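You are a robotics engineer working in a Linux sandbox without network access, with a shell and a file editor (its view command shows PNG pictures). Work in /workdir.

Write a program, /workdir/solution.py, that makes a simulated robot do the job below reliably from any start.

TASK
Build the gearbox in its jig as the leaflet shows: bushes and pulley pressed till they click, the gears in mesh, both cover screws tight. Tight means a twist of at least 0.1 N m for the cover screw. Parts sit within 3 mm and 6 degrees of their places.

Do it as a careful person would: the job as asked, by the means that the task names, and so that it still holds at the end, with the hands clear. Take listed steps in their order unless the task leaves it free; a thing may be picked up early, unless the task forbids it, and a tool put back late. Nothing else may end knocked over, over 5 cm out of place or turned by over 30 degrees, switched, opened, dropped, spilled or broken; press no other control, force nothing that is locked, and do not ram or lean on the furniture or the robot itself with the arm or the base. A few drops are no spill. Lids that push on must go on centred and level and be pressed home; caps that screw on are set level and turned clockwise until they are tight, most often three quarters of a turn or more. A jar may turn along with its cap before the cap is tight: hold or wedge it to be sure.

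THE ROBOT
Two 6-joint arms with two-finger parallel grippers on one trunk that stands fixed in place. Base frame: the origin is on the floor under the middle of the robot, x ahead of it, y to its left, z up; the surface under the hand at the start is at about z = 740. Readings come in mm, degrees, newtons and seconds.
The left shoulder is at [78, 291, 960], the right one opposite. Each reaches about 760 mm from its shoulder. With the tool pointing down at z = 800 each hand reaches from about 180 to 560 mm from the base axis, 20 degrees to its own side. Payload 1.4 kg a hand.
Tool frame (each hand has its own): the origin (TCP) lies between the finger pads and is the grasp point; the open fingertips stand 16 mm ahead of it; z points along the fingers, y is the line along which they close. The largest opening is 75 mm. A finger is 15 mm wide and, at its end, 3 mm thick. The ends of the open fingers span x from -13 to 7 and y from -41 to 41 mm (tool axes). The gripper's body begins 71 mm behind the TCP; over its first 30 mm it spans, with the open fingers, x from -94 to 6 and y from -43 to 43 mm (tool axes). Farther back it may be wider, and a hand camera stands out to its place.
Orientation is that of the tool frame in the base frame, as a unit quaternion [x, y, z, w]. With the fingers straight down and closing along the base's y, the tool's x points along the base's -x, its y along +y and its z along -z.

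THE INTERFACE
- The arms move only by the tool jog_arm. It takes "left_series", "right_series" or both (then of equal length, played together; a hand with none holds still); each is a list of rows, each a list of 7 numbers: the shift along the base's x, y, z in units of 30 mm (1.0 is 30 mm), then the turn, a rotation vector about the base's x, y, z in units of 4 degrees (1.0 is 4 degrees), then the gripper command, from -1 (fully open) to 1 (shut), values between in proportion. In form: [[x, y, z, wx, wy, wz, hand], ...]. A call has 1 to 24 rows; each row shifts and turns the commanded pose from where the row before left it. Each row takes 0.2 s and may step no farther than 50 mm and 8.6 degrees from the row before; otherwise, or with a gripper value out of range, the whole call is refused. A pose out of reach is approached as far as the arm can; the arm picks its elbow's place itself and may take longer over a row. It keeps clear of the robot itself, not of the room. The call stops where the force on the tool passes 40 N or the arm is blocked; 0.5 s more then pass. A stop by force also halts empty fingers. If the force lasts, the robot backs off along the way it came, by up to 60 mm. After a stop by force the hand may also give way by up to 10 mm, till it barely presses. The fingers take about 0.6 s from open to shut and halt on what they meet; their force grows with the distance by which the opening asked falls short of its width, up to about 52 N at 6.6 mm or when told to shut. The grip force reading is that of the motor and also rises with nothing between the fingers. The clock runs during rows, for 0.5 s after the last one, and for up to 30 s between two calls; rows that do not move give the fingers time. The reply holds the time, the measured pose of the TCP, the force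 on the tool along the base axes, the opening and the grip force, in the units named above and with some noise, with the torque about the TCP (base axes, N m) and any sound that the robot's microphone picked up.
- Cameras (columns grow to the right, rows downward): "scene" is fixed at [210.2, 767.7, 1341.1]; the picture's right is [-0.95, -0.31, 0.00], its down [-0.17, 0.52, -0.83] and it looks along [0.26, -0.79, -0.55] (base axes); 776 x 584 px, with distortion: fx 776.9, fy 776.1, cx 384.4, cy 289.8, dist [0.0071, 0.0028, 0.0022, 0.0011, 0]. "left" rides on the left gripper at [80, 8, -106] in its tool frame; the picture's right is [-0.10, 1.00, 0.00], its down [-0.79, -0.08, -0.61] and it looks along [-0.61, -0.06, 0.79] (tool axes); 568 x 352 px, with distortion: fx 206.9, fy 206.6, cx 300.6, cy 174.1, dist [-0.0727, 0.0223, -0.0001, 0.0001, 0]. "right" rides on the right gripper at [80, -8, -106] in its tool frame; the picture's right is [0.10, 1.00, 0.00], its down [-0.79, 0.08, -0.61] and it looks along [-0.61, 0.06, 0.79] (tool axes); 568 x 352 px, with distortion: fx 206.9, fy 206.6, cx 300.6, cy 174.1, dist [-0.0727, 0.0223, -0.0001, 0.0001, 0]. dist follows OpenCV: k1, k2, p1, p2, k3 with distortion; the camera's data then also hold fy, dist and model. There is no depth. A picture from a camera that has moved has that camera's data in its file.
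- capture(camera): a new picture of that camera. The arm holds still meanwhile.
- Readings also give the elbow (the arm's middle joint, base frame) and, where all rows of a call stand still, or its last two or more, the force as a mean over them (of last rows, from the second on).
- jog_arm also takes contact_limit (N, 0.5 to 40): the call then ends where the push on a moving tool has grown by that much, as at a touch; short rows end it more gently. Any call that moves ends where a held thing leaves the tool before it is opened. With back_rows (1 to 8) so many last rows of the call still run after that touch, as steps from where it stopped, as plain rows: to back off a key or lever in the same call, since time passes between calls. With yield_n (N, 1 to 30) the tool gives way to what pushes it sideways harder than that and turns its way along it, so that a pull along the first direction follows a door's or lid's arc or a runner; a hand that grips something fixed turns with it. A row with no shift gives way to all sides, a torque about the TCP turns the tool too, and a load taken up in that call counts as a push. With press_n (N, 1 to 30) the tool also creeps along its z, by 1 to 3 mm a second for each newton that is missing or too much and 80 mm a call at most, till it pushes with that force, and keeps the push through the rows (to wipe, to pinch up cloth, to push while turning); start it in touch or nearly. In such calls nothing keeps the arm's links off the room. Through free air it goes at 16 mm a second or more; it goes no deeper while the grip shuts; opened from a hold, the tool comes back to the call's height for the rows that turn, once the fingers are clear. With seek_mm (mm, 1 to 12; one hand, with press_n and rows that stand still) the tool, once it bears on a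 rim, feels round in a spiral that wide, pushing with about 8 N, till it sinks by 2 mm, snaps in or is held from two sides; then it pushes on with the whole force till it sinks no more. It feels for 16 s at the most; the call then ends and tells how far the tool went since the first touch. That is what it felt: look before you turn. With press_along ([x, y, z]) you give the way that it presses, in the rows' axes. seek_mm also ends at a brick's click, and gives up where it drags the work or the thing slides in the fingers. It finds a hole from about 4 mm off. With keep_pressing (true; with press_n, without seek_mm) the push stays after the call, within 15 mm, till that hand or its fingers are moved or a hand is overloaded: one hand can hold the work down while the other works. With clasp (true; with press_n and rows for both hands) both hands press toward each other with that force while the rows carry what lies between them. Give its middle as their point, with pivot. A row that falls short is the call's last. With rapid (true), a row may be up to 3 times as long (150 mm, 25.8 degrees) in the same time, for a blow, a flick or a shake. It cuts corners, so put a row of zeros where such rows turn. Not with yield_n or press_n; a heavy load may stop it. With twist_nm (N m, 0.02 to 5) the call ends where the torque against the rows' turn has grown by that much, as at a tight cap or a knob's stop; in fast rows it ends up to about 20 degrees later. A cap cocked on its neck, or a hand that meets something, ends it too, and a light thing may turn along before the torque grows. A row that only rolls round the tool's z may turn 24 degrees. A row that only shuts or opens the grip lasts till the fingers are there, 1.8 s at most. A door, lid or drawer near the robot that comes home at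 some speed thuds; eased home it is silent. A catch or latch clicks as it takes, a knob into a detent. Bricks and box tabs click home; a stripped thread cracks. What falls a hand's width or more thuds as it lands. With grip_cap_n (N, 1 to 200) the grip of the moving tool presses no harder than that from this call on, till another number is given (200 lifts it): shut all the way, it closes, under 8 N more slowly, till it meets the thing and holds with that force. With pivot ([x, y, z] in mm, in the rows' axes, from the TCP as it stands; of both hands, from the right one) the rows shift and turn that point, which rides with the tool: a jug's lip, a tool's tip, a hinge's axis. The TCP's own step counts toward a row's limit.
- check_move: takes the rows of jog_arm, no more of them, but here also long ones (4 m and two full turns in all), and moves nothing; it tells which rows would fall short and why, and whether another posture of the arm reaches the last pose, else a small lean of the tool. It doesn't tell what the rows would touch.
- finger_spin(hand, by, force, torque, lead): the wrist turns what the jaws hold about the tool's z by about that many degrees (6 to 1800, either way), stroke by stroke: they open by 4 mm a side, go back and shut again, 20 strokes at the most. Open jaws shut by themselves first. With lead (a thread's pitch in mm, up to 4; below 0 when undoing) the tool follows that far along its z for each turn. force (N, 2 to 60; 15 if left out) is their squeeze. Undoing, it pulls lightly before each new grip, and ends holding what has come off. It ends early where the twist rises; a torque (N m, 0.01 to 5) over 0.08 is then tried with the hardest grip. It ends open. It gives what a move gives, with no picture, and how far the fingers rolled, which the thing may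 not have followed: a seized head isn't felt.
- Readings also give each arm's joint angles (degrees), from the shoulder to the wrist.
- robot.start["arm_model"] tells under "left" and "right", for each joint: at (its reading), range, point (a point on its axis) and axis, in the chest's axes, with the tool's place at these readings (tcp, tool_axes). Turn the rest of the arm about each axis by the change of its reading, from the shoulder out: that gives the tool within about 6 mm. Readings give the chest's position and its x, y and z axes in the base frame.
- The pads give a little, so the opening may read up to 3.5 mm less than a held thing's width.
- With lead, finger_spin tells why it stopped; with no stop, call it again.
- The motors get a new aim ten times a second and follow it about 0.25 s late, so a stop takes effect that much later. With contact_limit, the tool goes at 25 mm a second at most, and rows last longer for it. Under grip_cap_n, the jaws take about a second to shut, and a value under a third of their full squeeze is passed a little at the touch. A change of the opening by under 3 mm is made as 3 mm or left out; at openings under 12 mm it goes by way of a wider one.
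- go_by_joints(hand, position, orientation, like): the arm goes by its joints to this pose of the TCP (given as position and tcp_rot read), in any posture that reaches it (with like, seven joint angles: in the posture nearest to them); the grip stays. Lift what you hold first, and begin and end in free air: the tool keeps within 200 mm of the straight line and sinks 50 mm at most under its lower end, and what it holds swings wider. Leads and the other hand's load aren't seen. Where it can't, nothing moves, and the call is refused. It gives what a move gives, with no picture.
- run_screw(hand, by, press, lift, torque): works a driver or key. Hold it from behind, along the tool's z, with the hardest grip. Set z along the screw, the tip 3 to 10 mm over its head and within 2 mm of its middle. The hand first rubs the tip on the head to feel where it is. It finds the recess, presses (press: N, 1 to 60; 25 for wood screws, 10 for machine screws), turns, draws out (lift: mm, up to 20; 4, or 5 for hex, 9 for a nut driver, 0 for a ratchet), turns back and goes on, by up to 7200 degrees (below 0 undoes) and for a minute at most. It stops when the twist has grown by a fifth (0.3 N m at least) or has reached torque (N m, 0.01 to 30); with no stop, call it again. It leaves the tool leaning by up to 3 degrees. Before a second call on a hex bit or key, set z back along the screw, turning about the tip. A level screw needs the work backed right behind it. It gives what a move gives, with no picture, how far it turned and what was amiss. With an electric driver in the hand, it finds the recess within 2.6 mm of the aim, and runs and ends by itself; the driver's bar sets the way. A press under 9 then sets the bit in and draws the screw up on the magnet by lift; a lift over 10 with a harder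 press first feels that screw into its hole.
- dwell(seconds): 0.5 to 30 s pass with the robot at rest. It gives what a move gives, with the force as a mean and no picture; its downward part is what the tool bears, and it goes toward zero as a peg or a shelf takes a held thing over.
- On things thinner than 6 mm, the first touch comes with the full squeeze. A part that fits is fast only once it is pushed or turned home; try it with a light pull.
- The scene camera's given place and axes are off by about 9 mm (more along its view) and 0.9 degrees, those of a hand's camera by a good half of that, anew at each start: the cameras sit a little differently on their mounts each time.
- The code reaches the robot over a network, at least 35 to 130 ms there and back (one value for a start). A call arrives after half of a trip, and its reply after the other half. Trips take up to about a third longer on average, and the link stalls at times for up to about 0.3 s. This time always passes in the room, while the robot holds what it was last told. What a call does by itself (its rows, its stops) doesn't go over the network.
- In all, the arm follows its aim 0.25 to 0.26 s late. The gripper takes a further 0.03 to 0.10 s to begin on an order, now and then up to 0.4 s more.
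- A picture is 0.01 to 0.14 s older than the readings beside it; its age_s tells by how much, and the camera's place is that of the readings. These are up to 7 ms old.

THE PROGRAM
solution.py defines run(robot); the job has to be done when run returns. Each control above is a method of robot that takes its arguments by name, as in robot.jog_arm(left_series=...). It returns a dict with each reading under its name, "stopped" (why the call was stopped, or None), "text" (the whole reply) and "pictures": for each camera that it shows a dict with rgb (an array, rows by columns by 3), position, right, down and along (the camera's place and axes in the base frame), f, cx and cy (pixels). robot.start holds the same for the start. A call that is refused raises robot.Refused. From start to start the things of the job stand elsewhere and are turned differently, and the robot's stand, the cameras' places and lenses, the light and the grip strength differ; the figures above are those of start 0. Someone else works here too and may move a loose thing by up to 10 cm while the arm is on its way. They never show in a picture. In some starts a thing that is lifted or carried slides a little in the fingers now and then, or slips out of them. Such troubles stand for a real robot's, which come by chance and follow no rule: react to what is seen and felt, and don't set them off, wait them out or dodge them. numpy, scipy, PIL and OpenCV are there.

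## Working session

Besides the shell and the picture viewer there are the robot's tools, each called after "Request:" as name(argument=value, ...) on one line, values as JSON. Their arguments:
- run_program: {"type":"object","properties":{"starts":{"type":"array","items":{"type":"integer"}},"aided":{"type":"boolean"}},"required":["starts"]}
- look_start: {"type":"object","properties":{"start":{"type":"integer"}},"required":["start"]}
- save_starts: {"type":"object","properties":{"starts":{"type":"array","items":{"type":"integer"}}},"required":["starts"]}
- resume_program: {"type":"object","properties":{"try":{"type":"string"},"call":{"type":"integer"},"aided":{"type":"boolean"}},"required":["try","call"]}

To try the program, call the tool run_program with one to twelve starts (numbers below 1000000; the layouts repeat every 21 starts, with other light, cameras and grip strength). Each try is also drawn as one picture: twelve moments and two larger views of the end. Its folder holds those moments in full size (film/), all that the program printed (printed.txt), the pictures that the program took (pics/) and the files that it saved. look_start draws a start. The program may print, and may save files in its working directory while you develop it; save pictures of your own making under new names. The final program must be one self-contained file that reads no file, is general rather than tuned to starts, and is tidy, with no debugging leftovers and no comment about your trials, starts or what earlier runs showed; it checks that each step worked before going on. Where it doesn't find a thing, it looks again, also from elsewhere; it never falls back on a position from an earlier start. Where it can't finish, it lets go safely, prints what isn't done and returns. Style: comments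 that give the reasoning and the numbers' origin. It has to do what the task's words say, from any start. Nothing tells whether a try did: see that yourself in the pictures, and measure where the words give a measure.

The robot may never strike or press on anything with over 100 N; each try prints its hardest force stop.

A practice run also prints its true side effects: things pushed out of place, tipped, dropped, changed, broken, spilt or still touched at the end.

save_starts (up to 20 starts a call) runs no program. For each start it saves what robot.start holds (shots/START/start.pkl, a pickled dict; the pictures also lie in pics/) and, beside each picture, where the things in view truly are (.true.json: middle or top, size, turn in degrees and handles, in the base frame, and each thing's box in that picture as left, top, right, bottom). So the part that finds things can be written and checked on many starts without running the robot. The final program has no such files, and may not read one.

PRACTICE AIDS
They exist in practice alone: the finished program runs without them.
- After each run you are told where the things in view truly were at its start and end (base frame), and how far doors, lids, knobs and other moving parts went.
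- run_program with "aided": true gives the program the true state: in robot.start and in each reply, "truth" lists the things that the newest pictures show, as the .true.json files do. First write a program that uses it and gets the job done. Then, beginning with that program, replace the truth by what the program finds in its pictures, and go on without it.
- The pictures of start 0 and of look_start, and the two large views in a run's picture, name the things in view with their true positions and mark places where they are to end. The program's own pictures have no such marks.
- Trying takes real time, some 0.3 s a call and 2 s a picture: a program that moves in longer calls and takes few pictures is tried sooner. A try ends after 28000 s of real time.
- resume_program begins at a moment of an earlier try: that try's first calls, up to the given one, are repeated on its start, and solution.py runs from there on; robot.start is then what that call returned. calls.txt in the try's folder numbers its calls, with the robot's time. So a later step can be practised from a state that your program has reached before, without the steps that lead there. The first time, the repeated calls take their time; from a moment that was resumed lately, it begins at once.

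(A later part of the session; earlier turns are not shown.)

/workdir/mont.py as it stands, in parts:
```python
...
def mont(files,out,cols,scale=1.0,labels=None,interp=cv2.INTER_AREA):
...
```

```bash
cd /workdir && cat > bs.py <<'EOF'
import glob,re,sys
for f in sorted(glob.glob('runs/03[13578]_start*/log.txt')+glob.glob('runs/03[9]_start*/log.txt')):
    L=open(f).read().split('===== ')
    for s in L:
        if s.startswith('bush') and ('on top' in s or 'try' in s or 'FAILED' in s or 'LOST' in s):
            head=s.split('\n')[0];m=re.findall(r'(left|right) \S+ (p?-?\d+)',head)
            ev=re.findall(r'(?:FAILED|LOST).*',s)
            print(m[0][1] if m else head[:60],f.split('/')[1],m[0][0][0] if m else '','tries',len(re.findall(r'\btry ',s)),'down',re.findall(r'down (\S+)',s)[:2],'press',len(re.findall(r'\bpress ',s)),[e[:45] for e in ev][:2])
EOF
grep -m3 '=====' runs/035_start16/log.txt; python3 bs.py | sort | awk '{print}' | cut -c1-170 | head -130
```

```text
===== bush r y19 p45 at[711. -58. 762.] room8.9 least1.7 -> r y40 p45 at[394.  19. 762.] room12.7 least0.3 #47 t81 cpu13
===== screw r y31 p45 at[669.  25. 756.] room6.2 least1.5 -> r y59 p45 at[400.  23. 756.] room6.2 least0.3 #60 t107 cpu42
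===== case r y86 p45 at[443. 132. 766.] room15.0 least0.5 -> r y90 p45 at[604. -74. 776.] room9.0 least1.8 #82 t162 cpu46
bush l y-11 p35 at[602. 239. 763.] room12.6 least0.3 -> l y- 033_start15  tries 1 down ['0.6'] press 0 []
bush l y-12 p25 at[361. 252. 764.] room12.4 least0.4 -> l y- 031_start5  tries 1 down ['1.8'] press 1 []
bush l y-13 p40 at[668.  88. 763.] room12.2 least0.6 -> l y- 033_start2  tries 1 down ['1.6'] press 1 []
bush l y-15 p35 at[636. 137. 763.] room12.6 least0.3 -> l y- 035_start3  tries 1 down ['1.3'] press 1 []
bush l y-16 p30 at[563. 100. 764.] room12.5 least0.2 -> l y- 033_start8  tries 1 down ['1.4'] press 1 []
bush l y-17 p30 at[563. 100. 764.] room12.5 least0.2 -> l y- 035_start8  tries 1 down ['1.3'] press 1 []
bush l y-18 p25 at[503. 196. 764.] room12.4 least0.2 -> l y- 035_start17  tries 1 down ['1.0'] press 1 []
bush l y-20 p35 at[636. 138. 763.] room12.6 least0.3 -> l y- 033_start3  tries 2 down ['2.0'] press 1 []
bush l y-21 p35 at[636. 137. 763.] room12.6 least0.3 -> l y- 031_start3  tries 0 down [] press 0 ['LOST the bush is no longer where it was #77 t']
bush l y-21 p45 at[676.   5. 762.] room8.9 least0.8 -> l y-1 033_start10  tries 1 down ['0.6'] press 1 []
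bush l y-23 p25 at[499. 110. 764.] room12.4 least0.2 -> l y- 037_start101  tries 1 down ['1.6'] press 1 []
bush l y-23 p25 at[505. 146. 764.] room12.4 least0.2 -> l y- 033_start17  tries 0 down [] press 0 ['LOST the bush is no longer where it was #82 t']
bush l y-23 p30 at[563. 100. 764.] room12.5 least0.2 -> l y- 031_start8  tries 1 down ['1.8'] press 1 []
bush l y-23 p45 at[649.  58. 762.] room12.7 least0.5 -> l y- 035_start11  tries 1 down ['2.1'] press 1 []
bush l y-23 p45 at[676.   4. 762.] room8.9 least0.8 -> l y-1 035_start10  tries 0 down [] press 0 ['LOST the bush is no longer where it was #100 ']
bush l y-24 p25 at[505. 146. 764.] room12.4 least0.2 -> l y- 035_start17  tries 0 down [] press 0 ['LOST the bush is no longer where it was #80 t']
bush l y-24 p45 at[649.  58. 762.] room12.7 least0.5 -> l y- 033_start11  tries 1 down ['1.2'] press 1 []
bush l y-25 p30 at[502. 118. 764.] room12.5 least0.2 -> l y- 033_start9  tries 1 down ['1.1'] press 1 []
bush l y-25 p30 at[502. 119. 764.] room12.5 least0.2 -> l y- 035_start9  tries 1 down ['1.3'] press 1 []
bush l y-25 p35 at[608.  80. 763.] room12.6 least0.4 -> l y- 031_start19  tries 2 down ['1.1'] press 1 []
bush l y-27 p35 at[632.  47. 763.] room12.6 least0.7 -> l y- 031_start3  tries 1 down ['1.4'] press 1 []
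bush l y-28 p35 at[476.  50. 763.] room12.6 least0.2 -> l y- 031_start1  tries 1 down ['2.2'] press 1 []
bush l y-29 p30 at[570.  80. 764.] room12.5 least0.3 -> l y- 033_start17  tries 1 down ['1.5'] press 1 []
bush l y-37 p35 at[537. -39. 763.] room12.6 least0.3 -> l y- 035_start3  tries 1 down ['1.5'] press 1 []
bush l y-38 p30 at[409.  12. 764.] room11.0 least0.2 -> l y- 035_start15  tries 2 down ['1.9'] press 2 []
bush l y-40 p30 at[410.  13. 764.] room12.5 least0.2 -> l y- 033_start15  tries 1 down ['1.6'] press 1 []
bush l y-40 p35 at[376.  26. 763.] room12.6 least0.2 -> l y- 035_start20  tries 1 down ['2.0'] press 1 []
bush l y-40 p35 at[537. -38. 763.] room12.6 least0.3 -> l y- 033_start3  tries 1 down ['1.5'] press 2 []
bush l y-41 p35 at[537. -39. 763.] room12.6 least0.3 -> l y- 031_start3  tries 1 down ['1.5'] press 1 []
bush l y-41 p35 at[614.  18. 763.] room8.1 least0.7 -> l y-1 035_start3  tries 1 down ['1.2'] press 1 []
bush l y-42 p50 at[677.   7. 762.] room12.0 least0.6 -> l y- 031_start10  tries 1 down ['1.4'] press 1 []
bush l y-43 p35 at[614.  18. 763.] room8.1 least0.7 -> l y-1 031_start3  tries 1 down ['1.4'] press 1 []
bush l y-44 p35 at[408. -78. 763.] room12.6 least0.2 -> l y- 035_start15  tries 1 down ['1.4'] press 1 []
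bush l y-46 p35 at[408. -78. 763.] room12.6 least0.2 -> l y- 033_start15  tries 1 down ['1.5'] press 1 []
bush l y-46 p35 at[613.  17. 763.] room7.6 least0.7 -> l y-1 033_start3  tries 4 down ['1.9'] press 1 []
bush l y-46 p40 at[ 517. -128.  763.] room12.7 least0.4 -> l 031_start0  tries 1 down ['1.0'] press 1 []
bush l y-49 p35 at[ 375. -104.  763.] room12.6 least0.2 -> l 033_start20  tries 1 down ['0.4'] press 0 []
bush l y-49 p40 at[ 391. -137.  763.] room12.7 least0.2 -> l 033_start2  tries 1 down ['1.6'] press 1 []
bush l y-50 p25 at[323. -93. 764.] room12.4 least0.2 -> l y- 031_start0  tries 1 down ['1.8'] press 1 []
bush l y-52 p25 at[409. -54. 764.] room8.9 least0.2 -> l y-3 031_start19  tries 1 down ['0.9'] press 1 []
bush l y-54 p25 at[ 355. -100.  764.] room12.4 least0.2 -> l 031_start5  tries 1 down ['1.3'] press 1 []
bush l y-57 p25 at[324. -84. 764.] room12.4 least0.2 -> l y- 031_start19  tries 1 down ['1.2'] press 1 []
bush l y-58 p40 at[ 375. -102.  763.] room12.7 least0.2 -> l 035_start20  tries 1 down ['1.5'] press 1 []
bush l y-6 p35 at[603. 238. 763.] room12.6 least0.3 -> l y-3 035_start15  tries 2 down ['1.9'] press 1 []
bush l y-9 p25 at[330. 252. 764.] room12.4 least0.5 -> l y-3 031_start0  tries 1 down ['1.7'] press 2 []
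bush r y-1 p40 at[ 408. -277.  763.] room2.9 least0.4 -> r y 035_start17  tries 1 down ['1.2'] press 1 []
bush r y-18 p30 at[ 373. -269.  764.] room9.8 least0.5 -> r  031_start1  tries 1 down ['1.0'] press 1 []
bush r y-23 p40 at[ 409. -275.  763.] room2.6 least0.5 -> r  033_start17  tries 1 down ['1.3'] press 1 []
bush r y-24 p40 at[ 403. -312.  763.] room2.6 least0.5 -> r  037_start101  tries 1 down ['1.3'] press 1 []
bush r y-27 p20 at[ 543. -392.  764.] room12.3 least0.3 -> r 031_start14  tries 1 down ['1.2'] press 2 []
bush r y-28 p45 at[ 425. -257.  762.] room5.7 least0.5 -> r  035_start20  tries 1 down ['1.5'] press 1 []
bush r y-66 p50 at[ 375. -345.  762.] room2.0 least1.1 -> r  037_start101  tries 1 down ['1.2'] press 1 []
bush r y-66 p50 at[ 382. -308.  762.] room3.3 least1.1 -> r  035_start17  tries 1 down ['1.6'] press 1 []
bush r y-68 p40 at[ 413. -285.  763.] room4.1 least1.2 -> r  033_start9  tries 2 down ['1.4'] press 1 []
bush r y-9 p25 at[ 534. -248.  764.] room12.4 least0.2 -> r  031_start5  tries 1 down ['2.2'] press 1 []
bush r y-95 p45 at[ 555. -305.  762.] room2.7 least2.6 -> r  037_start100  tries 4 down ['1.5'] press 2 []
bush r y-99 p40 at[ 560. -297.  763.] room5.5 least2.8 -> r  033_start16  tries 2 down ['1.7'] press 1 []
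bush r y-99 p40 at[ 560. -297.  763.] room5.6 least3.0 -> r  035_start16  tries 1 down ['0.5'] press 0 []
bush r y10 p20 at[ 316. -245.  764.] room12.3 least0.4 -> r  031_start14  tries 0 down [] press 0 ['LOST the bush is no longer where it was #127 ']
bush r y10 p25 at[489. -83. 776.] room6.4 least0.2 -> r y30  033_start8  tries 1 down ['0.6'] press 1 []
bush r y10 p35 at[ 412. -208.  763.] room12.6 least0.4 -> r  035_start7  tries 1 down ['1.1'] press 1 []
bush r y111 p-5 at[ 385. -315.  764.] room2.6 least1.9 -> r  033_start17  tries 1 down ['1.7'] press 5 []
bush r y116 p0 at[ 415. -290.  763.] room5.7 least1.5 -> r y 035_start9  tries 1 down ['3.2'] press 2 []
bush r y12 p25 at[ 408. -277.  764.] room12.4 least0.3 -> r  031_start10  tries 1 down ['0.6'] press 1 []
bush r y13 p45 at[670. -85. 762.] room12.6 least0.6 -> r y20 035_start2  tries 0 down [] press 0 ['FAILED no hand can take the cover #121 t205 c', 'FAILED no hand can tak
bush r y14 p20 at[ 412. -188.  764.] room12.1 least0.2 -> r  031_start8  tries 1 down ['1.6'] press 5 []
bush r y15 p20 at[ 412. -188.  764.] room12.1 least0.2 -> r  035_start8  tries 1 down ['1.8'] press 5 []
bush r y16 p20 at[ 412. -188.  764.] room11.5 least0.2 -> r  033_start8  tries 2 down ['1.8'] press 5 []
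bush r y17 p35 at[ 413. -209.  763.] room11.5 least0.3 -> r  033_start7  tries 1 down ['1.5'] press 1 []
bush r y19 p25 at[ 592. -118.  776.] room6.4 least0.4 -> r y 035_start10  tries 1 down ['-0.0'] press 1 []
bush r y19 p45 at[711. -58. 762.] room8.9 least1.7 -> r y40  035_start16  tries 0 down [] press 0 ['FAILED the hand does not get to the bush #58 ']
bush r y23 p25 at[ 391. -130.  764.] room12.4 least0.2 -> r  031_start14  tries 1 down ['1.5'] press 1 []
bush r y23 p35 at[499. -51. 763.] room12.6 least0.2 -> r y30 031_start1  tries 1 down ['0.7'] press 1 []
bush r y24 p20 at[ 357. -176.  764.] room12.3 least0.3 -> r  031_start8  tries 1 down ['1.6'] press 4 []
bush r y24 p35 at[624. -14. 763.] room12.6 least0.8 -> r y9  033_start13  tries 2 down ['2.1'] press 1 []
bush r y25 p20 at[ 357. -176.  764.] room12.3 least0.3 -> r  033_start8  tries 2 down ['1.8'] press 6 ['FAILED the bush did not click #218 t311 cpu21']
bush r y25 p20 at[ 357. -176.  764.] room12.3 least0.3 -> r  035_start8  tries 1 down ['0.4'] press 0 []
bush r y27 p35 at[624. -14. 763.] room12.6 least0.8 -> r y9  035_start13  tries 1 down ['1.4'] press 1 []
bush r y28 p35 at[429. -45. 763.] room12.6 least0.2 -> r y20 037_start100  tries 1 down ['1.8'] press 1 []
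bush r y31 p45 at[604.  24. 762.] room12.7 least0.4 -> r y9  035_start10  tries 1 down ['3.7'] press 6 ['FAILED the bush did not click #164 t283 cpu36']
bush r y33 p25 at[ 337. -132.  764.] room12.4 least0.3 -> r  033_start11  tries 1 down ['1.6'] press 1 []
bush r y33 p30 at[435. -36. 764.] room12.5 least0.2 -> r y20 033_start16  tries 1 down ['1.2'] press 1 []
bush r y34 p45 at[712. -59. 762.] room1.6 least9.5 -> r y0 p 035_start16  tries 0 down [] press 0 ['LOST the bush is no longer where it was #204 ']
bush r y35 p35 at[434. -37. 763.] room12.6 least0.2 -> r y20 035_start16  tries 1 down ['3.6'] press 1 []
bush r y36 p50 at[ 707. -202.  762.] room6.0 least4.1 -> r y 033_start20  tries 0 down [] press 0 ['LOST the bush is not between the fingers #149']
bush r y4 p50 at[ 718. -236.  762.] room12.6 least1.1 -> r y 033_start20  tries 0 down [] press 0 ['LOST the bush is no longer where it was #78 t']
bush r y44 p25 at[ 338. -133.  764.] room12.4 least0.3 -> r  035_start11  tries 1 down ['1.4'] press 1 []
bush r y45 p25 at[376. -51. 764.] room12.4 least0.2 -> r y20 033_start10  tries 1 down ['1.4'] press 1 []
bush r y47 p25 at[355.  24. 764.] room12.4 least0.2 -> r y20 033_start13  tries 1 down ['1.6'] press 1 []
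bush r y47 p50 at[712. -61. 762.] room5.3 least1.7 -> r y0 p 033_start16  tries 1 down ['1.2'] press 1 []
bush r y47 p50 at[713. -60. 762.] room4.5 least20.2 -> r y0  035_start16  tries 4 down ['0.9'] press 1 []
bush r y48 p25 at[376. -51. 764.] room12.4 least0.2 -> r y20 031_start10  tries 1 down ['1.3'] press 1 []
bush r y48 p50 at[708. -70. 762.] room4.2 least1.9 -> r y0 p 037_start100  tries 0 down [] press 0 ['LOST the bush is not between the fingers #157']
bush r y49 p25 at[376. -51. 764.] room12.4 least0.2 -> r y20 035_start10  tries 4 down ['2.2'] press 1 []
bush r y49 p50 at[712. -62. 762.] room2.0 least2.5 -> r y0 p 035_start16  tries 0 down [] press 0 ['LOST the bush is no longer where it was #187 ']
bush r y49 p50 at[713. -61. 762.] room2.9 least8.9 -> r y0 p 035_start16  tries 0 down [] press 0 ['LOST the bush is no longer where it was #219 ']
bush r y49 p50 at[713. -61. 762.] room3.0 least11.9 -> r y0  035_start16  tries 0 down [] press 0 ['LOST the bush is no longer where it was #236 ']
bush r y49 p50 at[713. -61. 762.] room3.0 least15.0 -> r y0  035_start16  tries 0 down [] press 0 ['LOST the bush is no longer where it was #252 ']
bush r y50 p45 at[465. 214. 762.] room12.7 least0.5 -> r y9  033_start7  tries 1 down ['1.7'] press 1 []
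bush r y50 p50 at[713. -61. 762.] room1.8 least18.6 -> r y0  035_start16  tries 0 down [] press 0 ['LOST the bush is no longer where it was #267 ']
bush r y51 p45 at[466. 215. 762.] room12.0 least0.6 -> r y9  035_start7  tries 1 down ['1.2'] press 1 []
bush r y52 p25 at[355.  24. 764.] room12.4 least0.2 -> r y20 035_start13  tries 1 down ['1.0'] press 1 []
bush r y53 p50 at[679. -69. 762.] room8.0 least0.8 -> r y0 p 037_start100  tries 0 down [] press 0 ['LOST the bush is no longer where it was #170 ']
bush r y56 p25 at[320. 111. 764.] room12.4 least0.2 -> r y20 033_start13  tries 2 down ['2.3'] press 1 []
bush r y56 p35 at[381. 208. 763.] room12.6 least0.4 -> r y9  035_start7  tries 1 down ['1.0'] press 1 []
bush r y56 p40 at[390. 178. 763.] room12.7 least0.3 -> r y9  033_start2  tries 2 down ['2.7'] press 1 []
bush r y59 p30 at[342.  68. 764.] room12.5 least0.2 -> r y30 033_start9  tries 1 down ['1.5'] press 1 []
bush r y6 p25 at[ 409. -277.  764.] room12.4 least0.3 -> r y 035_start10  tries 1 down ['1.1'] press 1 []
bush r y61 p35 at[381. 206. 763.] room12.6 least0.4 -> r y9  033_start7  tries 1 down ['1.0'] press 1 []
bush r y63 p20 at[320. 112. 764.] room12.3 least0.3 -> r y20 035_start13  tries 1 down ['1.0'] press 3 []
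bush r y64 p25 at[342.  69. 764.] room12.4 least0.2 -> r y30 035_start9  tries 1 down ['1.6'] press 1 []
bush r y7 p25 at[ 409. -277.  764.] room12.4 least0.3 -> r y 033_start10  tries 1 down ['0.2'] press 1 []
bush r y7 p40 at[ 541. -144.  763.] room12.7 least0.2 -> r y 033_start11  tries 1 down ['1.6'] press 1 []
bush r y7 p45 at[678. -64. 762.] room10.3 least0.6 -> r y9 p 037_start100  tries 2 down ['3.9'] press 2 []
bush r y9 p25 at[ 372. -261.  764.] room8.8 least0.3 -> r y2 031_start14  tries 1 down ['1.4'] press 1 []
bush r y9 p35 at[ 542. -144.  763.] room7.6 least0.2 -> r y3 035_start11  tries 1 down ['2.0'] press 1 []
```

```bash
cd /workdir && cat src/e_vision.py
```

```text
from c_shapes import *
from d_colours import *
# ---------------------------------------------------------------- pictures and model fitting

class View:
    """One picture with the pose T of its camera (x right, y down, z along the view)."""

    def __init__(self, picture, side=None):
        self.side, self.rgb = side, picture["rgb"]
        self.height, self.width = self.rgb.shape[:2]
        self.focal = np.array([picture["f"], picture.get("fy", picture["f"])])
        self.centre = np.array([picture["cx"], picture["cy"]])
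        self.dist = np.array(picture.get("dist", np.zeros(5)), float)
        axes = np.array([picture["right"], picture["down"], picture["along"]]).T
        self.given = pose(picture["position"], Rotation.from_matrix(axes).as_matrix())
        self.T, self.hands = self.given.copy(), []
        self.colour, self.likely = classify(self.rgb)
        light = (self.rgb / np.float32(255)) ** 2.2
        self.light = 2 * light - light.mean(2, keepdims=True)               # with hue counting double

    @property
    def eye(self):
        return self.T[:3, 3]

    def project(self, points):
        """Pixels of base-frame points; those behind or far beside the lens land far outside."""
        local = (np.atleast_2d(points) - self.eye) @ self.T[:3, :3]
        depth = np.maximum(local[:, 2], 0.4 * norm(local[:, :2]) + 1e-6)
        x, y = local[:, 0] / depth, local[:, 1] / depth
        k1, k2, p1, p2, k3 = self.dist
        rr = x * x + y * y
        gain = 1 + rr * (k1 + rr * (k2 + rr * k3))
        bent = np.stack([x * gain + 2 * p1 * x * y + p2 * (rr + 2 * x * x),
                         y * gain + 2 * p2 * x * y + p1 * (rr + 2 * y * y)], axis=1)
        return bent * self.focal + self.centre

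    def rays(self, pixels):
        flat = (np.atleast_2d(pixels) - self.centre) / self.focal
        flat = cv2.undistortPointsIter(flat[:, None], np.eye(3), self.dist, None, None,
                                       (cv2.TERM_CRITERIA_COUNT, 12, 0))[:, 0]
        return unit(np.c_[flat, np.ones(len(flat))]) @ self.T[:3, :3].T

    def open_to(self, things):
        """A mask of the pixels that none of the things covers."""
        pixels = np.dstack(np.meshgrid(np.arange(1.5, self.width, 4), np.arange(1.5, self.height, 4)))
        free = cast(self.eye, self.rays(pixels.reshape(-1, 2)), things)[2].reshape(pixels.shape[:2]) < 0
        return cv2.erode(cv2.resize(free.astype(np.uint8), None, fx=4, fy=4, interpolation=cv2.INTER_NEAREST), np.ones((7, 7)))

    def cover_up(self, mask, thing):
        """Take a small thing out of such a mask."""
        for solid in thing.solids:
            pixels = self.project(apply(thing.T, solid.corners))
            if self.shows(pixels).any():
                outline = cv2.convexHull(np.rint(pixels).astype(np.int32))
                cv2.fillConvexPoly(mask, outline, 0)
                cv2.polylines(mask, [outline], True, 0, 5)

    def shows(self, pixels, margin=0):
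        return ((pixels >= margin) & (pixels <= np.array([self.width, self.height]) - 1 - margin)).all(-1)

    def slopes(self, points):
        """Pixels per mm that each point moves along the base axes: n x 2 x 3."""
        here = self.project(points)
        return np.stack([(self.project(points + 0.01 * axis) - here) / 0.01 for axis in np.eye(3)], axis=2)


def sample(image, pixels):
    pixels = pixels.astype(np.float32)
    return cv2.remap(image, pixels[..., 0], pixels[..., 1], cv2.INTER_CUBIC, borderMode=cv2.BORDER_REPLICATE)


class Edges:
    """The outline points of some things that a view should show, given all the things there are."""

    def __init__(self, view, things, scene, spacing=2.5):
        self.view = view
        points, tangents, owners, bevels = [np.zeros((0, 3))], [np.zeros((0, 3))], [np.zeros(0, int)], [np.zeros(0)]
        for thing in things:
            eye = apply(inverse(thing.T), view.eye)
            for solid in thing.solids:
                for p, t in solid.outline(eye, lambda at: spacing * norm(at - eye) / view.focal[0]):
                    points.append(apply(thing.T, p))
                    tangents.append(t @ thing.T[:3, :3].T)
                    owners.append(np.full(len(p), scene.index(thing)))
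                    bevels.append(np.full(len(p), solid.bevel))
        points, tangents, owners = np.vstack(points), np.vstack(tangents), np.concatenate(owners)
        pixels = view.project(points)
        keep = view.shows(pixels, 4)
        self.points, self.pixels, self.owners = points[keep], pixels[keep], owners[keep]
        along = unit(view.project(self.points + 0.1 * tangents[keep]) - self.pixels)
        self.normals = along[:, ::-1] * [1, -1]
        # The models are good to half a millimetre, so close to the lens misses are counted in coarser pixels.
        distance = norm(self.points - view.eye)
        self.coarse = np.maximum(1, 0.53 * view.focal[0] / distance)
        self.sides = np.zeros((len(self.points), 2), int)
        if not len(self.points):
            return
        # Probe 1.5 pixels to either side: an edge counts where two materials meet, one of them
        # this thing's, and nothing else stands in front.
        wide = 1.5 + 0.5 * np.concatenate(bevels)[keep] * view.focal[0] / distance
        probes = self.pixels + np.array([-wide, wide])[..., None] * self.normals
        depth, material, owner = (a.reshape(2, -1) for a in cast(view.eye, view.rays(probes.reshape(-1, 2)), scene))
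        mine = owner == self.owners
        slack = 3 + 0.04 * distance
        hidden = ((depth < distance - np.where(mine, 2.5 * slack, slack)).any(0))
        self.sides = material.T
        self.keep(mine.any(0) & ~hidden & (material[0] != material[1]))

    def keep(self, which):
        for name in ("points", "pixels", "normals", "coarse", "sides", "owners"):
            setattr(self, name, getattr(self, name)[which])

    def __len__(self):
        return len(self.points)

    def agreement(self, pixels):
        """How well (0 to 1) the two materials flank each edge, were it at these pixels (... x n x 2)."""
        view, product = self.view, 1.0
        for column, sign in enumerate((-1, 1)):
            u, v = np.moveaxis(np.rint(pixels + sign * 1.8 * self.normals).astype(int), -1, 0)
            u, v = u.clip(0, view.width - 1), v.clip(0, view.height - 1)
            own, rival = (view.likely[v, u, self.sides[:, side]] / 255 for side in (column, 1 - column))
            product = product * np.where(self.sides[:, column] == UNKNOWN, 1 - rival, own * (1 - 0.7 * rival))
        return np.sqrt(product)

    def measure(self, reach):
        """Search `reach` pixels across each edge. Gives the pixels found and their weights."""
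        steps = np.arange(-reach - 2, reach + 2.01, 0.5)
        across = self.normals * self.coarse[:, None]
        line = self.pixels + steps[:, None, None] * across
        colour = sample(self.view.colour, line)
        change = norm(colour[2:] - colour[:-2])
        contrast = norm(colour[4:] - colour[:-4])[2:-2]
        fits = self.agreement(line[4:-4])
        score = fits * change[3:-3] / (change[3:-3] + 0.15) * np.exp(-0.3 * (steps[4:-4, None] / reach) ** 2)
        n, best = np.arange(len(self)), score.argmax(0)
        # A lens blurs the light itself, so the edge lies where that, not the picture's value, changes
        # fastest from the one side's colour to the other's.
        light = sample(self.view.light, line)
        # Round steel fades into the bench that it mirrors, so there only the hue marks the edge.
        mirroring = (np.sort(self.sides, axis=1) == (GREEN, STEEL)).all(1)
        light[:, mirroring] /= np.maximum(light[:, mirroring].sum(2, keepdims=True), 1e-3)
        direction = unit(light[best + 7, n] - light[best + 1, n])
        near = np.clip(best + 4 + np.arange(-4, 5)[:, None], 1, len(steps) - 2)
        rate = np.sum((light[near + 1, n] - light[near - 1, n]) * direction, axis=2)
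        top = rate[1:-1].argmax(0) + 1
        before, peak, after = rate[top - 1, n], rate[top, n], rate[top + 1, n]
        fine = np.clip(0.5 * (before - after) / np.minimum(before - 2 * peak + after, -1e-6), -1, 1)
        offset = steps[best + 4] + 0.5 * (top - 4 + fine)
        weight = fits[best, n] * np.clip(contrast[best, n] / 0.25, 0, 1)
        return self.pixels + offset[:, None] * across, np.where(weight > 0.15, weight, 0.0)


EDGE_NOISE = 0.5        # pixels; neighbouring edge points err together, so more than one point's scatter


def edge_rows(edges, found, points, about):
    """Misses in pixels of edge points now at `points`, and their change with a nudge about `about`."""
    across = edges.normals / edges.coarse[:, None]
    miss = np.sum((found - edges.view.project(points)) * across, axis=1)
    slope = np.einsum("ni,nij->nj", across, edges.view.slopes(points))
    return miss, np.c_[slope, np.radians(np.cross(points - about, slope))]


def robust(miss, weight, reach):
    return weight / (1 + (miss / (0.25 + 0.17 * reach)) ** 2) ** 2 / EDGE_NOISE ** 2


def searches(start):
    """Search widths in pixels, narrowing from `start`."""
    return [r for r in (20, 12, 7, 4) if r < 1.4 * start] + [2.5, 1.5]


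def swing_view(view, landmarks, scene, spread):
    """Turn a view's camera, by up to `spread` degrees each way, to where the landmarks match best."""
    edges = Edges(view, landmarks, scene, 5)
    if len(edges) < 10:
        return
    rows = np.radians(np.cross((edges.points - view.eye)[:, None], view.slopes(edges.points)))
    steps = np.linspace(-spread, spread, 2 * int(np.ceil(spread / 0.7)) + 1)
    turns = np.array(list(itertools.product(steps, repeat=3)))
    turns = turns[norm(turns) <= 1.1 * spread]
    scores = [edges.agreement(edges.pixels - np.einsum("nij,kj->kni", rows, some)).sum(1) for some in np.array_split(turns, 8)]
    view.T = nudged(view.T, np.r_[0, 0, 0, turns[np.concatenate(scores).argmax()]])


def fit_view(view, landmarks, scene, prior, spread, start=4, nearest=-np.inf):
    """Move a view's camera till the landmarks' outlines match. The camera is expected at `prior`
    with the covariance `spread`; scene() lists all things that may hide the landmarks.

    Gives what the picture alone says (a stiffness and a pull at the pose found) and how many
    of how many edge points match."""
    stiffness = np.linalg.inv(spread)
    seen, matched, expected = np.zeros((6, 6)), 0, 0
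    for reach in searches(start):
        edges = Edges(view, landmarks, scene(), 2.5 if reach < 4 else 4)
        edges.keep(edges.points[:, 2] > nearest)
        if len(edges) < 6:
            break
        found, weight = edges.measure(reach)
        for _ in range(4):
            miss, rows = edge_rows(edges, found, edges.points, view.eye)
            w = robust(miss, weight, reach)
            seen = (rows.T * w) @ rows
            view.T = nudged(view.T, np.linalg.solve(seen + stiffness, stiffness @ step_between(view.T, prior) - (rows.T * w) @ miss))
        matched, expected = int(np.sum((np.abs(miss) < 1) & (weight > 0))), len(edges)
    return seen, stiffness @ step_between(prior, view.T), matched, expected


def disc(radius):
    """Level shifts of up to `radius` mm, about a pixel apart."""
    steps = np.linspace(-radius, radius, 2 * int(np.ceil(radius / 0.8)) + 1)
    return np.array([(x, y, 0) for x in steps for y in steps if np.hypot(x, y) <= 1.05 * radius])


def seek_thing(thing, sightings, shifts, turns=(0,), axis=UP):
    """Move a thing by that of the shifts, and that of the turns about `axis`, at which its outline
    is best flanked by the right colours."""
    start, middle, best = thing.T, apply(thing.T, thing.middle), -np.inf
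    for angle in turns:
        thing.T = pose(middle, turn(angle * axis)) @ shifted(start, -middle)
        score = -1e-3 * norm(shifts)
        for view, scene in sightings:
            edges = Edges(view, [thing], scene, 1.5 if thing.reach < 40 else 5)
            if len(edges) > 3:
                score += edges.agreement(edges.pixels + np.einsum("nij,kj->kni", view.slopes(edges.points), shifts)).sum(1)
        if score.max() > best:
            best, found = score.max(), shifted(thing.T, shifts[score.argmax()])
    thing.T = found


def fit_thing(thing, sightings, spread, prior=None):
    """Move a thing till its outline matches in all sightings, each a view and the things it shows.

    It is expected at `prior`, or else where it is now, with the covariance `spread`. Gives the share
    of the outline that matches."""
    prior, stiffness = thing.T if prior is None else prior, np.linalg.inv(spread)
    for reach in searches(4):
        measured = []
        for view, scene in sightings:
            edges = Edges(view, [thing], scene, 1.5 if thing.reach < 40 else 2.5)
            if len(edges) > 3:
                measured.append((edges, apply(inverse(thing.T), edges.points), *edges.measure(reach)))
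        for _ in range(4):
            normal, wish, matched, expected = stiffness, stiffness @ step_between(thing.T, prior), 0, 0
            for edges, local, found, weight in measured:
                miss, rows = edge_rows(edges, found, apply(thing.T, local), thing.at)
                w = robust(miss, weight, reach) * (0.6 if thing.reach < 40 else 1)
                normal, wish = normal + (rows.T * w) @ rows, wish + (rows.T * w) @ miss
                matched, expected = matched + np.sum((np.abs(miss) < 1) & (weight > 0)), expected + len(edges)
            thing.T = nudged(thing.T, np.linalg.solve(normal, wish))
    return matched / max(expected, 8)


def level_edges_match(thing, view, scene, T, higher):
    """How well (0 to 1) a view shows the level edges of a thing, were it so much `higher` than the pose T."""
    thing.T = shifted(T, higher * UP)
    edges = Edges(view, [thing], scene, 1.0)
    if not len(edges):
        return 0.0
    level = np.sum(unit(view.project(edges.points + UP) - edges.pixels) * edges.normals, axis=1) ** 2
    found, weight = edges.measure(2)
    return level @ (edges.agreement(edges.pixels) + weight * (norm(found - edges.pixels) < 1)) / 2 / max(level.sum(), 5)


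def spread_of(R=np.eye(3), shift=(0, 0, 0), turns=(0, 0, 0), lever=(0, 0, 0)):
    """Covariance of a nudge whose standard deviations are given along the axes R. The turns are
    about a point from which `lever` leads to the pose's origin."""
    axes = np.kron(np.eye(2), R[:3, :3])
    axes[:3, 3:] = np.radians(np.cross(R[:3, :3].T, lever)).T
    return axes @ np.diag(np.maximum(np.r_[shift, turns], 0.01) ** 2) @ axes.T


class Chart:
    """A level grid on which several views are laid. Only what truly stands at the grid's height shows at
    the same place in all of them."""

    STEP = 1.5

    def __init__(self, low, high):
        self.low = np.asarray(low, float)
        self.points = np.dstack(np.meshgrid(*(np.arange(a, b, self.STEP) for a, b in zip(low, high)), indexing="ij"))

    def shares(self, masks, height, materials):
        """How much each point looks like one of the materials. `masks` maps each view to its usable pixels."""
        points = np.c_[self.points.reshape(-1, 2), np.full(self.points[..., 0].size, TABLE + height)]
        total, weights = 0.0, 0.02
        for view, mask in masks.items():
            pixels = view.project(points).reshape(self.points.shape).astype(np.float32)
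            # A view counts by its pixels per square mm there.
            weight = view.focal[0] ** 2 * (view.eye[2] - TABLE) / norm(points - view.eye).reshape(pixels.shape[:2]) ** 3
            weight = weight * cv2.remap(mask, pixels, None, cv2.INTER_NEAREST)
            total = total + weight * cv2.remap(view.likely[..., materials].max(2), pixels, None, cv2.INTER_LINEAR) / 255
            weights = weights + weight
        return total / weights

    def patches(self, shares, thinnest):
        """The points of each connected patch that is at least `thinnest` mm wide, largest first."""
        brush = cv2.getStructuringElement(cv2.MORPH_ELLIPSE, (2 * int(thinnest / self.STEP / 2) + 1,) * 2)
        count, labels = cv2.connectedComponents(cv2.morphologyEx((shares > 0.5).astype(np.uint8), cv2.MORPH_OPEN, brush))
        return sorted((self.points[labels == n] for n in range(1, count)), key=len, reverse=True)

    def plate(self, view):
        """Where a view shows the jig's white plate with green all round it."""
        masks = {view: np.ones((view.height, view.width), np.uint8)}
        summed = lambda shares, x, y: cv2.boxFilter(shares, -1, (int(y / self.STEP), int(x / self.STEP)), normalize=False)
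        plate, green = self.shares(masks, 10, [WHITE, BROWN]), self.shares(masks, 0, [GREEN])
        score = summed(plate - green, 96, 190) * (summed(green, 140, 234) - summed(green, 110, 204))
        return self.points.reshape(-1, 2)[score.argmax()]

    def foot_of_sheet(self, masks, width):
        """The middle and the yaw of the line on which a white sheet of this width stands, facing the robot."""
        white = self.shares(masks, 0, [WHITE, CREAM, STEEL]) - self.shares(masks, 0, [GREEN])
        along, behind = np.meshgrid(np.arange(-width / 2, width / 2, self.STEP), np.arange(-9, 9.1, self.STEP))
        best = -np.inf,
        for yaw in np.arange(-15, 15.1):
            cells = np.rint(np.dstack([behind, along]) @ turn((0, 0, yaw))[:2, :2].T / self.STEP).astype(int)
            half = np.abs(cells).max((0, 1))
            kernel = np.zeros(2 * half + 1)
            kernel[cells[..., 0] + half[0], cells[..., 1] + half[1]] = np.sign(behind)
            score = cv2.filter2D(white, -1, kernel, borderType=cv2.BORDER_CONSTANT)
            best = max(best, (score.max(), *self.points.reshape(-1, 2)[score.argmax()], yaw))
        return best[1:]
```

```bash
cd /workdir && sed -n 1,131p src/c_shapes.py; cat sh.py; cat ed.py
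```

```text
from a_base import *
# ---------------------------------------------------------------- shapes

(GREEN, WHITE, BROWN, BLACK, BRASS, RED, BLUE, CREAM, STEEL, GLASS, UNKNOWN) = range(11)


class Block:
    """A convex solid of one material: the hull of some corners, its edges rounded by `bevel`."""

    def __init__(self, corners, material, bevel=0.0, outlined=True):
        corners = np.asarray(corners, float)
        hull = ConvexHull(corners)
        self.material, self.bevel, self.corners = material, bevel, corners[hull.vertices]
        self.planes = np.unique(hull.equations.round(4), axis=0)
        self.middle = (corners.min(0) + corners.max(0)) / 2
        self.reach = norm(corners - self.middle).max()
        self.edges = []
        for face, near in enumerate(hull.neighbors if outlined else ()):
            for other in near[near > face]:
                n1, n2 = hull.equations[[face, other], :3]
                if n1 @ n2 < 0.999:
                    a, b = corners[np.intersect1d(hull.simplices[face], hull.simplices[other])]
                    self.edges.append((a, b, n1, n2))

    def outline(self, eye, spacing):
        """Points and tangents along the edges that part the solid from what is behind it."""
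        for a, b, n1, n2 in self.edges:
            if (n1 @ (eye - a)) * (n2 @ (eye - a)) >= 0:
                continue
            length = norm(b - a)
            count = max(1, int(length / spacing((a + b) / 2)))
            margin = min(0.3, (1.0 + self.bevel) / length)
            share = margin + (1 - 2 * margin) * (np.arange(count) + 0.5) / count
            points = a + share[:, None] * (b - a)
            along = (b - a) / length
            # The outline of a rounded edge runs round the centre line of the rounding.
            out = unit(np.cross(along, points - eye))
            out *= np.sign(out @ (n1 + n2))[:, None]
            points = points + self.bevel * (out - (n1 + n2) / (1 + n1 @ n2))
            yield points, np.tile(along, (count, 1))


class Round(Block):
    """A cylinder or cone about the z axis through `at`."""

    def __init__(self, z0, z1, r0, material, r1=None, at=(0, 0), bevel=0.0):
        self.ends = ((z0, r0), (z1, r0 if r1 is None else r1))
        self.at = np.array([*at, 0.0])
        rim = circle(np.arange(16) * np.pi / 8)
        super().__init__(np.vstack([self.at + r * 1.01 * rim + z * UP for z, r in self.ends]),
                         material, bevel, outlined=False)

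    def outline(self, eye, spacing):
        (z0, r0), (z1, r1) = self.ends
        eye, b = eye - self.at, self.bevel
        slope = (r1 - r0) / (z1 - z0)
        # The side faces the eye between two tangent lines, `half` either way of its bearing.
        bearing = np.arctan2(eye[1], eye[0])
        half = np.arccos(np.clip((r0 + slope * (eye[2] - z0)) / max(norm(eye[:2]), 1e-6), -1, 1))
        step = spacing(self.middle)
        if 0 < half < np.pi:
            count = max(2, int((z1 - z0) / step))
            z = z0 + b + (z1 - z0 - 2 * b) * (np.arange(count) + 0.5) / count
            for radial in circle(bearing + np.array([-half, half])):
                points = (r0 + slope * (z - z0))[:, None] * radial + z[:, None] * UP
                yield points + self.at, np.tile(unit(UP + slope * radial), (count, 1))
        for z, r, outward in ((z0, r0, -1), (z1, r1, 1)):
            count = max(12, int(2 * np.pi * r / step))
            angles = np.arange(count) * 2 * np.pi / count
            side_seen = np.abs(wrap(angles - bearing, 2 * np.pi)) < half
            angles = angles[side_seen != (outward * (eye[2] - z) > 0)]
            radial, along = circle(angles), circle(angles + np.pi / 2)
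            points = (r - b) * radial + (z - outward * b) * UP
            out = unit(np.cross(along, points - eye))
            out *= np.sign(np.sum(out * (radial + outward * UP), axis=1))[:, None]
            yield points + b * out + self.at, along


def circle(angles):
    return np.stack([np.cos(angles), np.sin(angles), np.zeros_like(angles)], axis=-1)


def box(xs, ys, zs, material, bevel=0.0):
    return Block(list(itertools.product(xs, ys, zs)), material, bevel)


class Thing:
    """Solids that move together. `bores` lists round holes as (x, y, z of the mouth, radius)."""

    def __init__(self, name, solids, T=None, bores=()):
        self.name, self.solids, self.T, self.bores = name, solids, T, bores
        corners = np.vstack([s.corners for s in solids])
        self.low, self.high = corners.min(0), corners.max(0)
        self.middle = (self.low + self.high) / 2
        self.reach = norm(corners - self.middle).max()

    @property
    def at(self):
        return self.T[:3, 3]


def near_ray(origin, rays, middle, reach):
    """Which unit rays pass through a ball."""
    gap = middle - origin
    along = rays @ gap
    return (gap @ gap - along ** 2 < reach ** 2) & (along > -reach)


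def cast(origin, rays, things):
    """For unit rays from one point: the distance, material and number of the first thing hit."""
    depth = np.full(len(rays), 1e6)
    material = np.full(len(rays), UNKNOWN)
    owner = np.full(len(rays), -1)
    for number, thing in enumerate(things):
        close = np.flatnonzero(near_ray(origin, rays, apply(thing.T, thing.middle), thing.reach))
        if not len(close):
            continue
        eye, local = apply(inverse(thing.T), origin), rays[close] @ thing.T[:3, :3]
        for solid in thing.solids:
            some = np.flatnonzero(near_ray(eye, local, solid.middle, solid.reach))
            if not len(some):
                continue
            rate = local[some] @ solid.planes[:, :3].T
            rate[np.abs(rate) < 1e-9] = 1e-9
            crossing = -(solid.planes[:, :3] @ eye + solid.planes[:, 3]) / rate
            enter = np.where(rate < 0, crossing, -1e9).max(1)
            leave = np.where(rate > 0, crossing, 1e9).min(1)
            hit = (enter < leave) & (enter > 0) & (enter < depth[close[some]])
            index = close[some[hit]]
            depth[index], material[index], owner[index] = enter[hit], solid.material, number
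    return depth, material, owner
"""sh.py RUNDIRPREFIX call,call,.. [w] [lines] [cols] : the looks nearest to these calls, with the model's outline -> v/a.png"""
import sys,glob,pickle; sys.path.insert(0,'/workdir/src')
from l_job import *
from PIL import Image
def looks(run):
    d=(glob.glob(f'/workdir/runs/{run}') or glob.glob(f'/workdir/runs/{run}*'))[0] if not run.startswith('/') else run;K=[]
    F=sorted([f for f in glob.glob(d+'/pics/*.png') if '/000_' not in f],key=lambda f:int(f.split('/')[-1].split('_')[0]))+[None]*3
    with open(d+'/log.pkl','rb') as f:
        while 1:
            try: k=pickle.load(f);k['dir']=d;k['n']=int(k['name']);k['file']=F[k.get('count',len(K)+1)-1];K.append(k)
            except EOFError: return K
def mk(k):
    p=dict(k['pic']);p['rgb']=np.array(Image.open(k['file']).convert('RGB'));v=View(p,k['side']);v.T=k['T'].copy()
    v.hands=[Thing('h',hand_solids(k['side'],k['opening'],False),v.T@inverse(k['mount']))];return v
def overlay(k,w=200,s=3.2,centre=None,lines=True,gamma=.65):
    v=mk(k);parts=[Part(n,T) for n,T in k['parts']];fx=[t for n,t in fixtures(k['jig'][:2]).items() if n!='leaflet']
    c=v.project(apply(v.hands[0].T,(0,0,14)) if centre is None else centre)[0] if w<560 else np.array([284,176])
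    h=w*.7 if w<560 else 352;off=c-[w/2,h/2]
    im=cv2.warpAffine((255*(v.rgb/255.)**gamma).astype(np.uint8),np.array([[s,0,(.5-off[0])*s-.5],[0,s,(.5-off[1])*s-.5]]),(int(w*s),int(h*s)),flags=cv2.INTER_CUBIC)
    if lines:
        e=Edges(v,parts+fx[1:4],parts+fx+v.hands,2.5)
        for p in (e.pixels-off+.5)*s-.5: cv2.circle(im,tuple(np.rint(p*16).astype(int)),14,(0,255,255),-1,16,4)
    cv2.putText(im,k['name'],(5,18),0,.6,(255,255,255),2)
    return im
def mont(ims,cols,f='/workdir/v/a.png'):
    ims=ims+[ims[0]*0]*(-len(ims)%cols);Image.fromarray(np.vstack([np.hstack(ims[i:i+cols]) for i in range(0,len(ims),cols)])).save(f)
if __name__=='__main__':
    K=looks(sys.argv[1]);w=float(sys.argv[3]) if len(sys.argv)>3 else 200;cols=int(sys.argv[5]) if len(sys.argv)>5 else 2
    mont([overlay(min(K,key=lambda k:abs(k['n']-n)),w,1300/cols/w,lines=len(sys.argv)<5 or sys.argv[4]=='1') for n in eval('['+sys.argv[2]+']')],cols)
def sub(f,a,b,n=1):
    p='/workdir/src/'+f+'.py';s=open(p).read();assert s.count(a)==n,(f,a[:60],s.count(a));open(p,'w').write(s.replace(a,b))
def between(f,a,z,b):
    p='/workdir/src/'+f+'.py';s=open(p).read();i=s.index(a);j=s.index(z,i) if z else len(s);open(p,'w').write(s[:i]+b+s[j:])
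```

```bash
cd /workdir && grep -H -E 'slipped out|SLID' runs/03[1357]_start*/log.txt | sed 's/runs.//; s/.log.txt//' | cut -c1-110 | head -50; echo; for s in 100 101; do tail -c 600 runs/036_start$s/printed.txt; ls runs/036_start$s; done
```

```text
031_start3:LOST the cover slipped out of the fingers #378 t563 cpu33
033_start20:LOST the driver slipped out of the fingers #167 t280 cpu32
035_start2:SLID 5 0.54 0.22

Trying again: the bush is no longer where it was.
Trying again: the bush did not click.
Trying again: the bush is not between the fingers.
Trying again: not to be found: bush.
Trying again: not to be found: bush.
Trying again: not to be found: bush.
Trying again: not to be found: bush.
Trying again: not to be found: bush.
Gave up: not to be found: bush. Not done: bush, bush, stepped shaft, short shaft, black shaft, cream gear, pinion, spacer, blue gear, cover, screw, screw, pulley
calls.txt
film
film.png
pics
printed.txt
solution.py
Trying again: the bush did not click.
Trying again: the bush is no longer where it was.
Trying again: not to be found: bush.
Trying again: not to be found: bush.
Trying again: not to be found: bush.
Trying again: not to be found: bush.
Trying again: not to be found: bush.
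Gave up: not to be found: bush. Not done: bush, stepped shaft, short shaft, black shaft, cream gear, pinion, spacer, blue gear, cover, screw, screw, pulley
calls.txt
film
film.png
pics
printed.txt
solution.py
```

```bash
cd /workdir && cat mont.py | head -20; wc -l runs/036_start10[01]/calls.txt; grep -n -E 'snap|stop' runs/036_start101/calls.txt | cut -c1-160 | head -20; sed -n '150,156p' runs/036_start101/calls.txt | cut -c1-250; ls runs/036_start101/pics | wc -l; cat dev_run.py
```

```text
import cv2,sys,numpy as np
def mont(files,out,cols,scale=1.0,labels=None,interp=cv2.INTER_AREA):
    ims=[cv2.imread(f) if isinstance(f,str) else f for f in files]
    ims=[cv2.resize(i,None,fx=scale,fy=scale,interpolation=interp) for i in ims]
    h=max(i.shape[0] for i in ims);w=max(i.shape[1] for i in ims)
    rows=(len(ims)+cols-1)//cols
    M=np.zeros((rows*h,cols*w,3),np.uint8)
    for k,i in enumerate(ims):
        r,c=divmod(k,cols);M[r*h:r*h+i.shape[0],c*w:c*w+i.shape[1]]=i
        if labels: cv2.putText(M,str(labels[k]),(c*w+5,r*h+18),cv2.FONT_HERSHEY_SIMPLEX,0.55,(0,255,255),2)
    cv2.imwrite(out,M)
  701 runs/036_start100/calls.txt
  593 runs/036_start101/calls.txt
 1294 total
150 257.2 s capture
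151 258.9 s jog_arm
152 258.9 s capture
153 260.2 s jog_arm
154 262.4 s jog_arm
155 262.4 s capture
156 264.3 s jog_arm
476
"""runs the job from src with logging; truth (if aided) is only logged"""
import sys,os,pickle,time,traceback; sys.path.insert(0,'/workdir/src')
from l_job import *
np.set_printoptions(linewidth=220,suppress=True,precision=1)
KIND={'gearbox case':'case','gearbox cover':'cover','flanged bush':'bush','cream double gear':'cream gear','brass pinion':'pinion','gear spacer':'spacer','cover screw':'screw','red pulley':'pulley','red cross screwdriver':'driver'}
def log(*a):
    with open('log.txt','a') as f: print(*[round(float(x),2) if isinstance(x,(float,np.floating)) else x for x in a],file=f)
class Spy:
    cap=2000
    def __init__(s,robot): s.r=robot;s.start=robot.start;s.Refused=robot.Refused;s.known={};s.n=0;s.pics=0;s.truth=robot.start.get('truth');s.t=0
    def __getattr__(s,name):
        def f(**k):
            r=getattr(s.r,name)(**k);s.n+=1;s.last=r;s.t=r.get('time_s',s.t)
            if r.get('truth'): s.truth=r['truth']
            if s.t>s.cap: raise TimeoutError
            if name=='capture': s.pics+=1
            else:
                h=[l for l in r['text'].split('\n') if l.startswith('heard') or 'out of reach' in l]
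                if h or r['stopped']: log('  !!',s.n,*h,(r['stopped'] or '')[:110])
            return r
        return f
JIG={0:(540,40),12:(540,40),15:(540,40),1:(590,-10),2:(590,-10),20:(590,-10),3:(540,90),4:(490,90),5:(490,-10),6:(490,40),19:(490,40),7:(590,-60),16:(590,-60),18:(590,-60),8:(490,-60),17:(490,-60),9:(540,-10),11:(540,-10),10:(590,-110),13:(540,-60),14:(540,-110)}
class Dev(Job):
    @property
    def off(s): return s.jig-[*JIG[int(os.getcwd().split('start')[-1])%21],740]
    def tell(s,*a):
        if a[0]=='look' and (a[2] and norm(a[4][:3])<1.5 or a[3]<25): return
        if a[0] in('candidate','fingers'): return
        log(*a,*(['#%d t%.0f cpu%.0f'%(s.robot.n,s.robot.t,time.process_time())] if a[0] in('=====','LOST','FAILED','strokes','jig','===== rake','===== aside') else []))
    def truth(s,p):
        ts=[t for t in s.robot.truth or [] if KIND.get(t['name'],t['name'])==p.name]
        if not ts: return 'est %s'%p.centre
        t=min(ts,key=lambda t:norm(np.array(t['centre'])+s.off-p.centre))
        return 'true %s tilt %s yaw %s | err %s lean %.1f'%(np.array(t['centre']),t.get('tilt'),t.get('yaw'),p.centre-s.off-t['centre'],lean(p.T))
    def describe(s,st):
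        T=st.T;yaw=heading(np.cross(T[:3,1],UP));p=np.degrees(np.arctan2(T[:3,2]@circle(np.radians(yaw)),-T[2,2]))
        return '%s y%d p%d at%s room%.1f least%.1f'%(st.arm.side[0],yaw,round(p),T[:3,3].round(),st.room,st.least)
    def look(s,arm):
        v=super().look(arm)
        with open('log.pkl','ab') as f: pickle.dump(dict(name='%d'%s.robot.n,count=s.robot.pics,pic={k:x for k,x in s.robot.last['pictures'][arm.side].items() if k!='rgb'},side=arm.side,T=v.T,opening=arm.opening,mount=arm.calibration.mount,jig=s.jig,truth=s.robot.truth,held=arm.held and arm.held.name,parts=[(p.name,p.T.copy()) for p in s.parts]),f)
        return v
def run(robot):
    j=Dev(Spy(robot))
    try: j.build()
    except Exception: log(traceback.format_exc());print('EXC')
    log('END calls',j.robot.n,'pics',j.robot.pics,'t',j.robot.t,'cpu',time.process_time(),'MB',__import__('resource').getrusage(0).ru_maxrss//1024)
```

```bash
cd /workdir && python3 - <<'EOF'
import glob,cv2,json
from mont import mont
for s in (101,):
    F=sorted(glob.glob(f'runs/036_start{s}/pics/*.png'),key=lambda f:int(f.split('/')[-1].split('_')[0]))
    print(len(F))
    sel=F[62:92]
    ims=[cv2.imread(f)[60:300,140:460] for f in sel]
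    mont(ims,'v/a.png',6,0.8,[f.split('/')[-1][:-4] for f in sel])
EOF
```

```text
238
```

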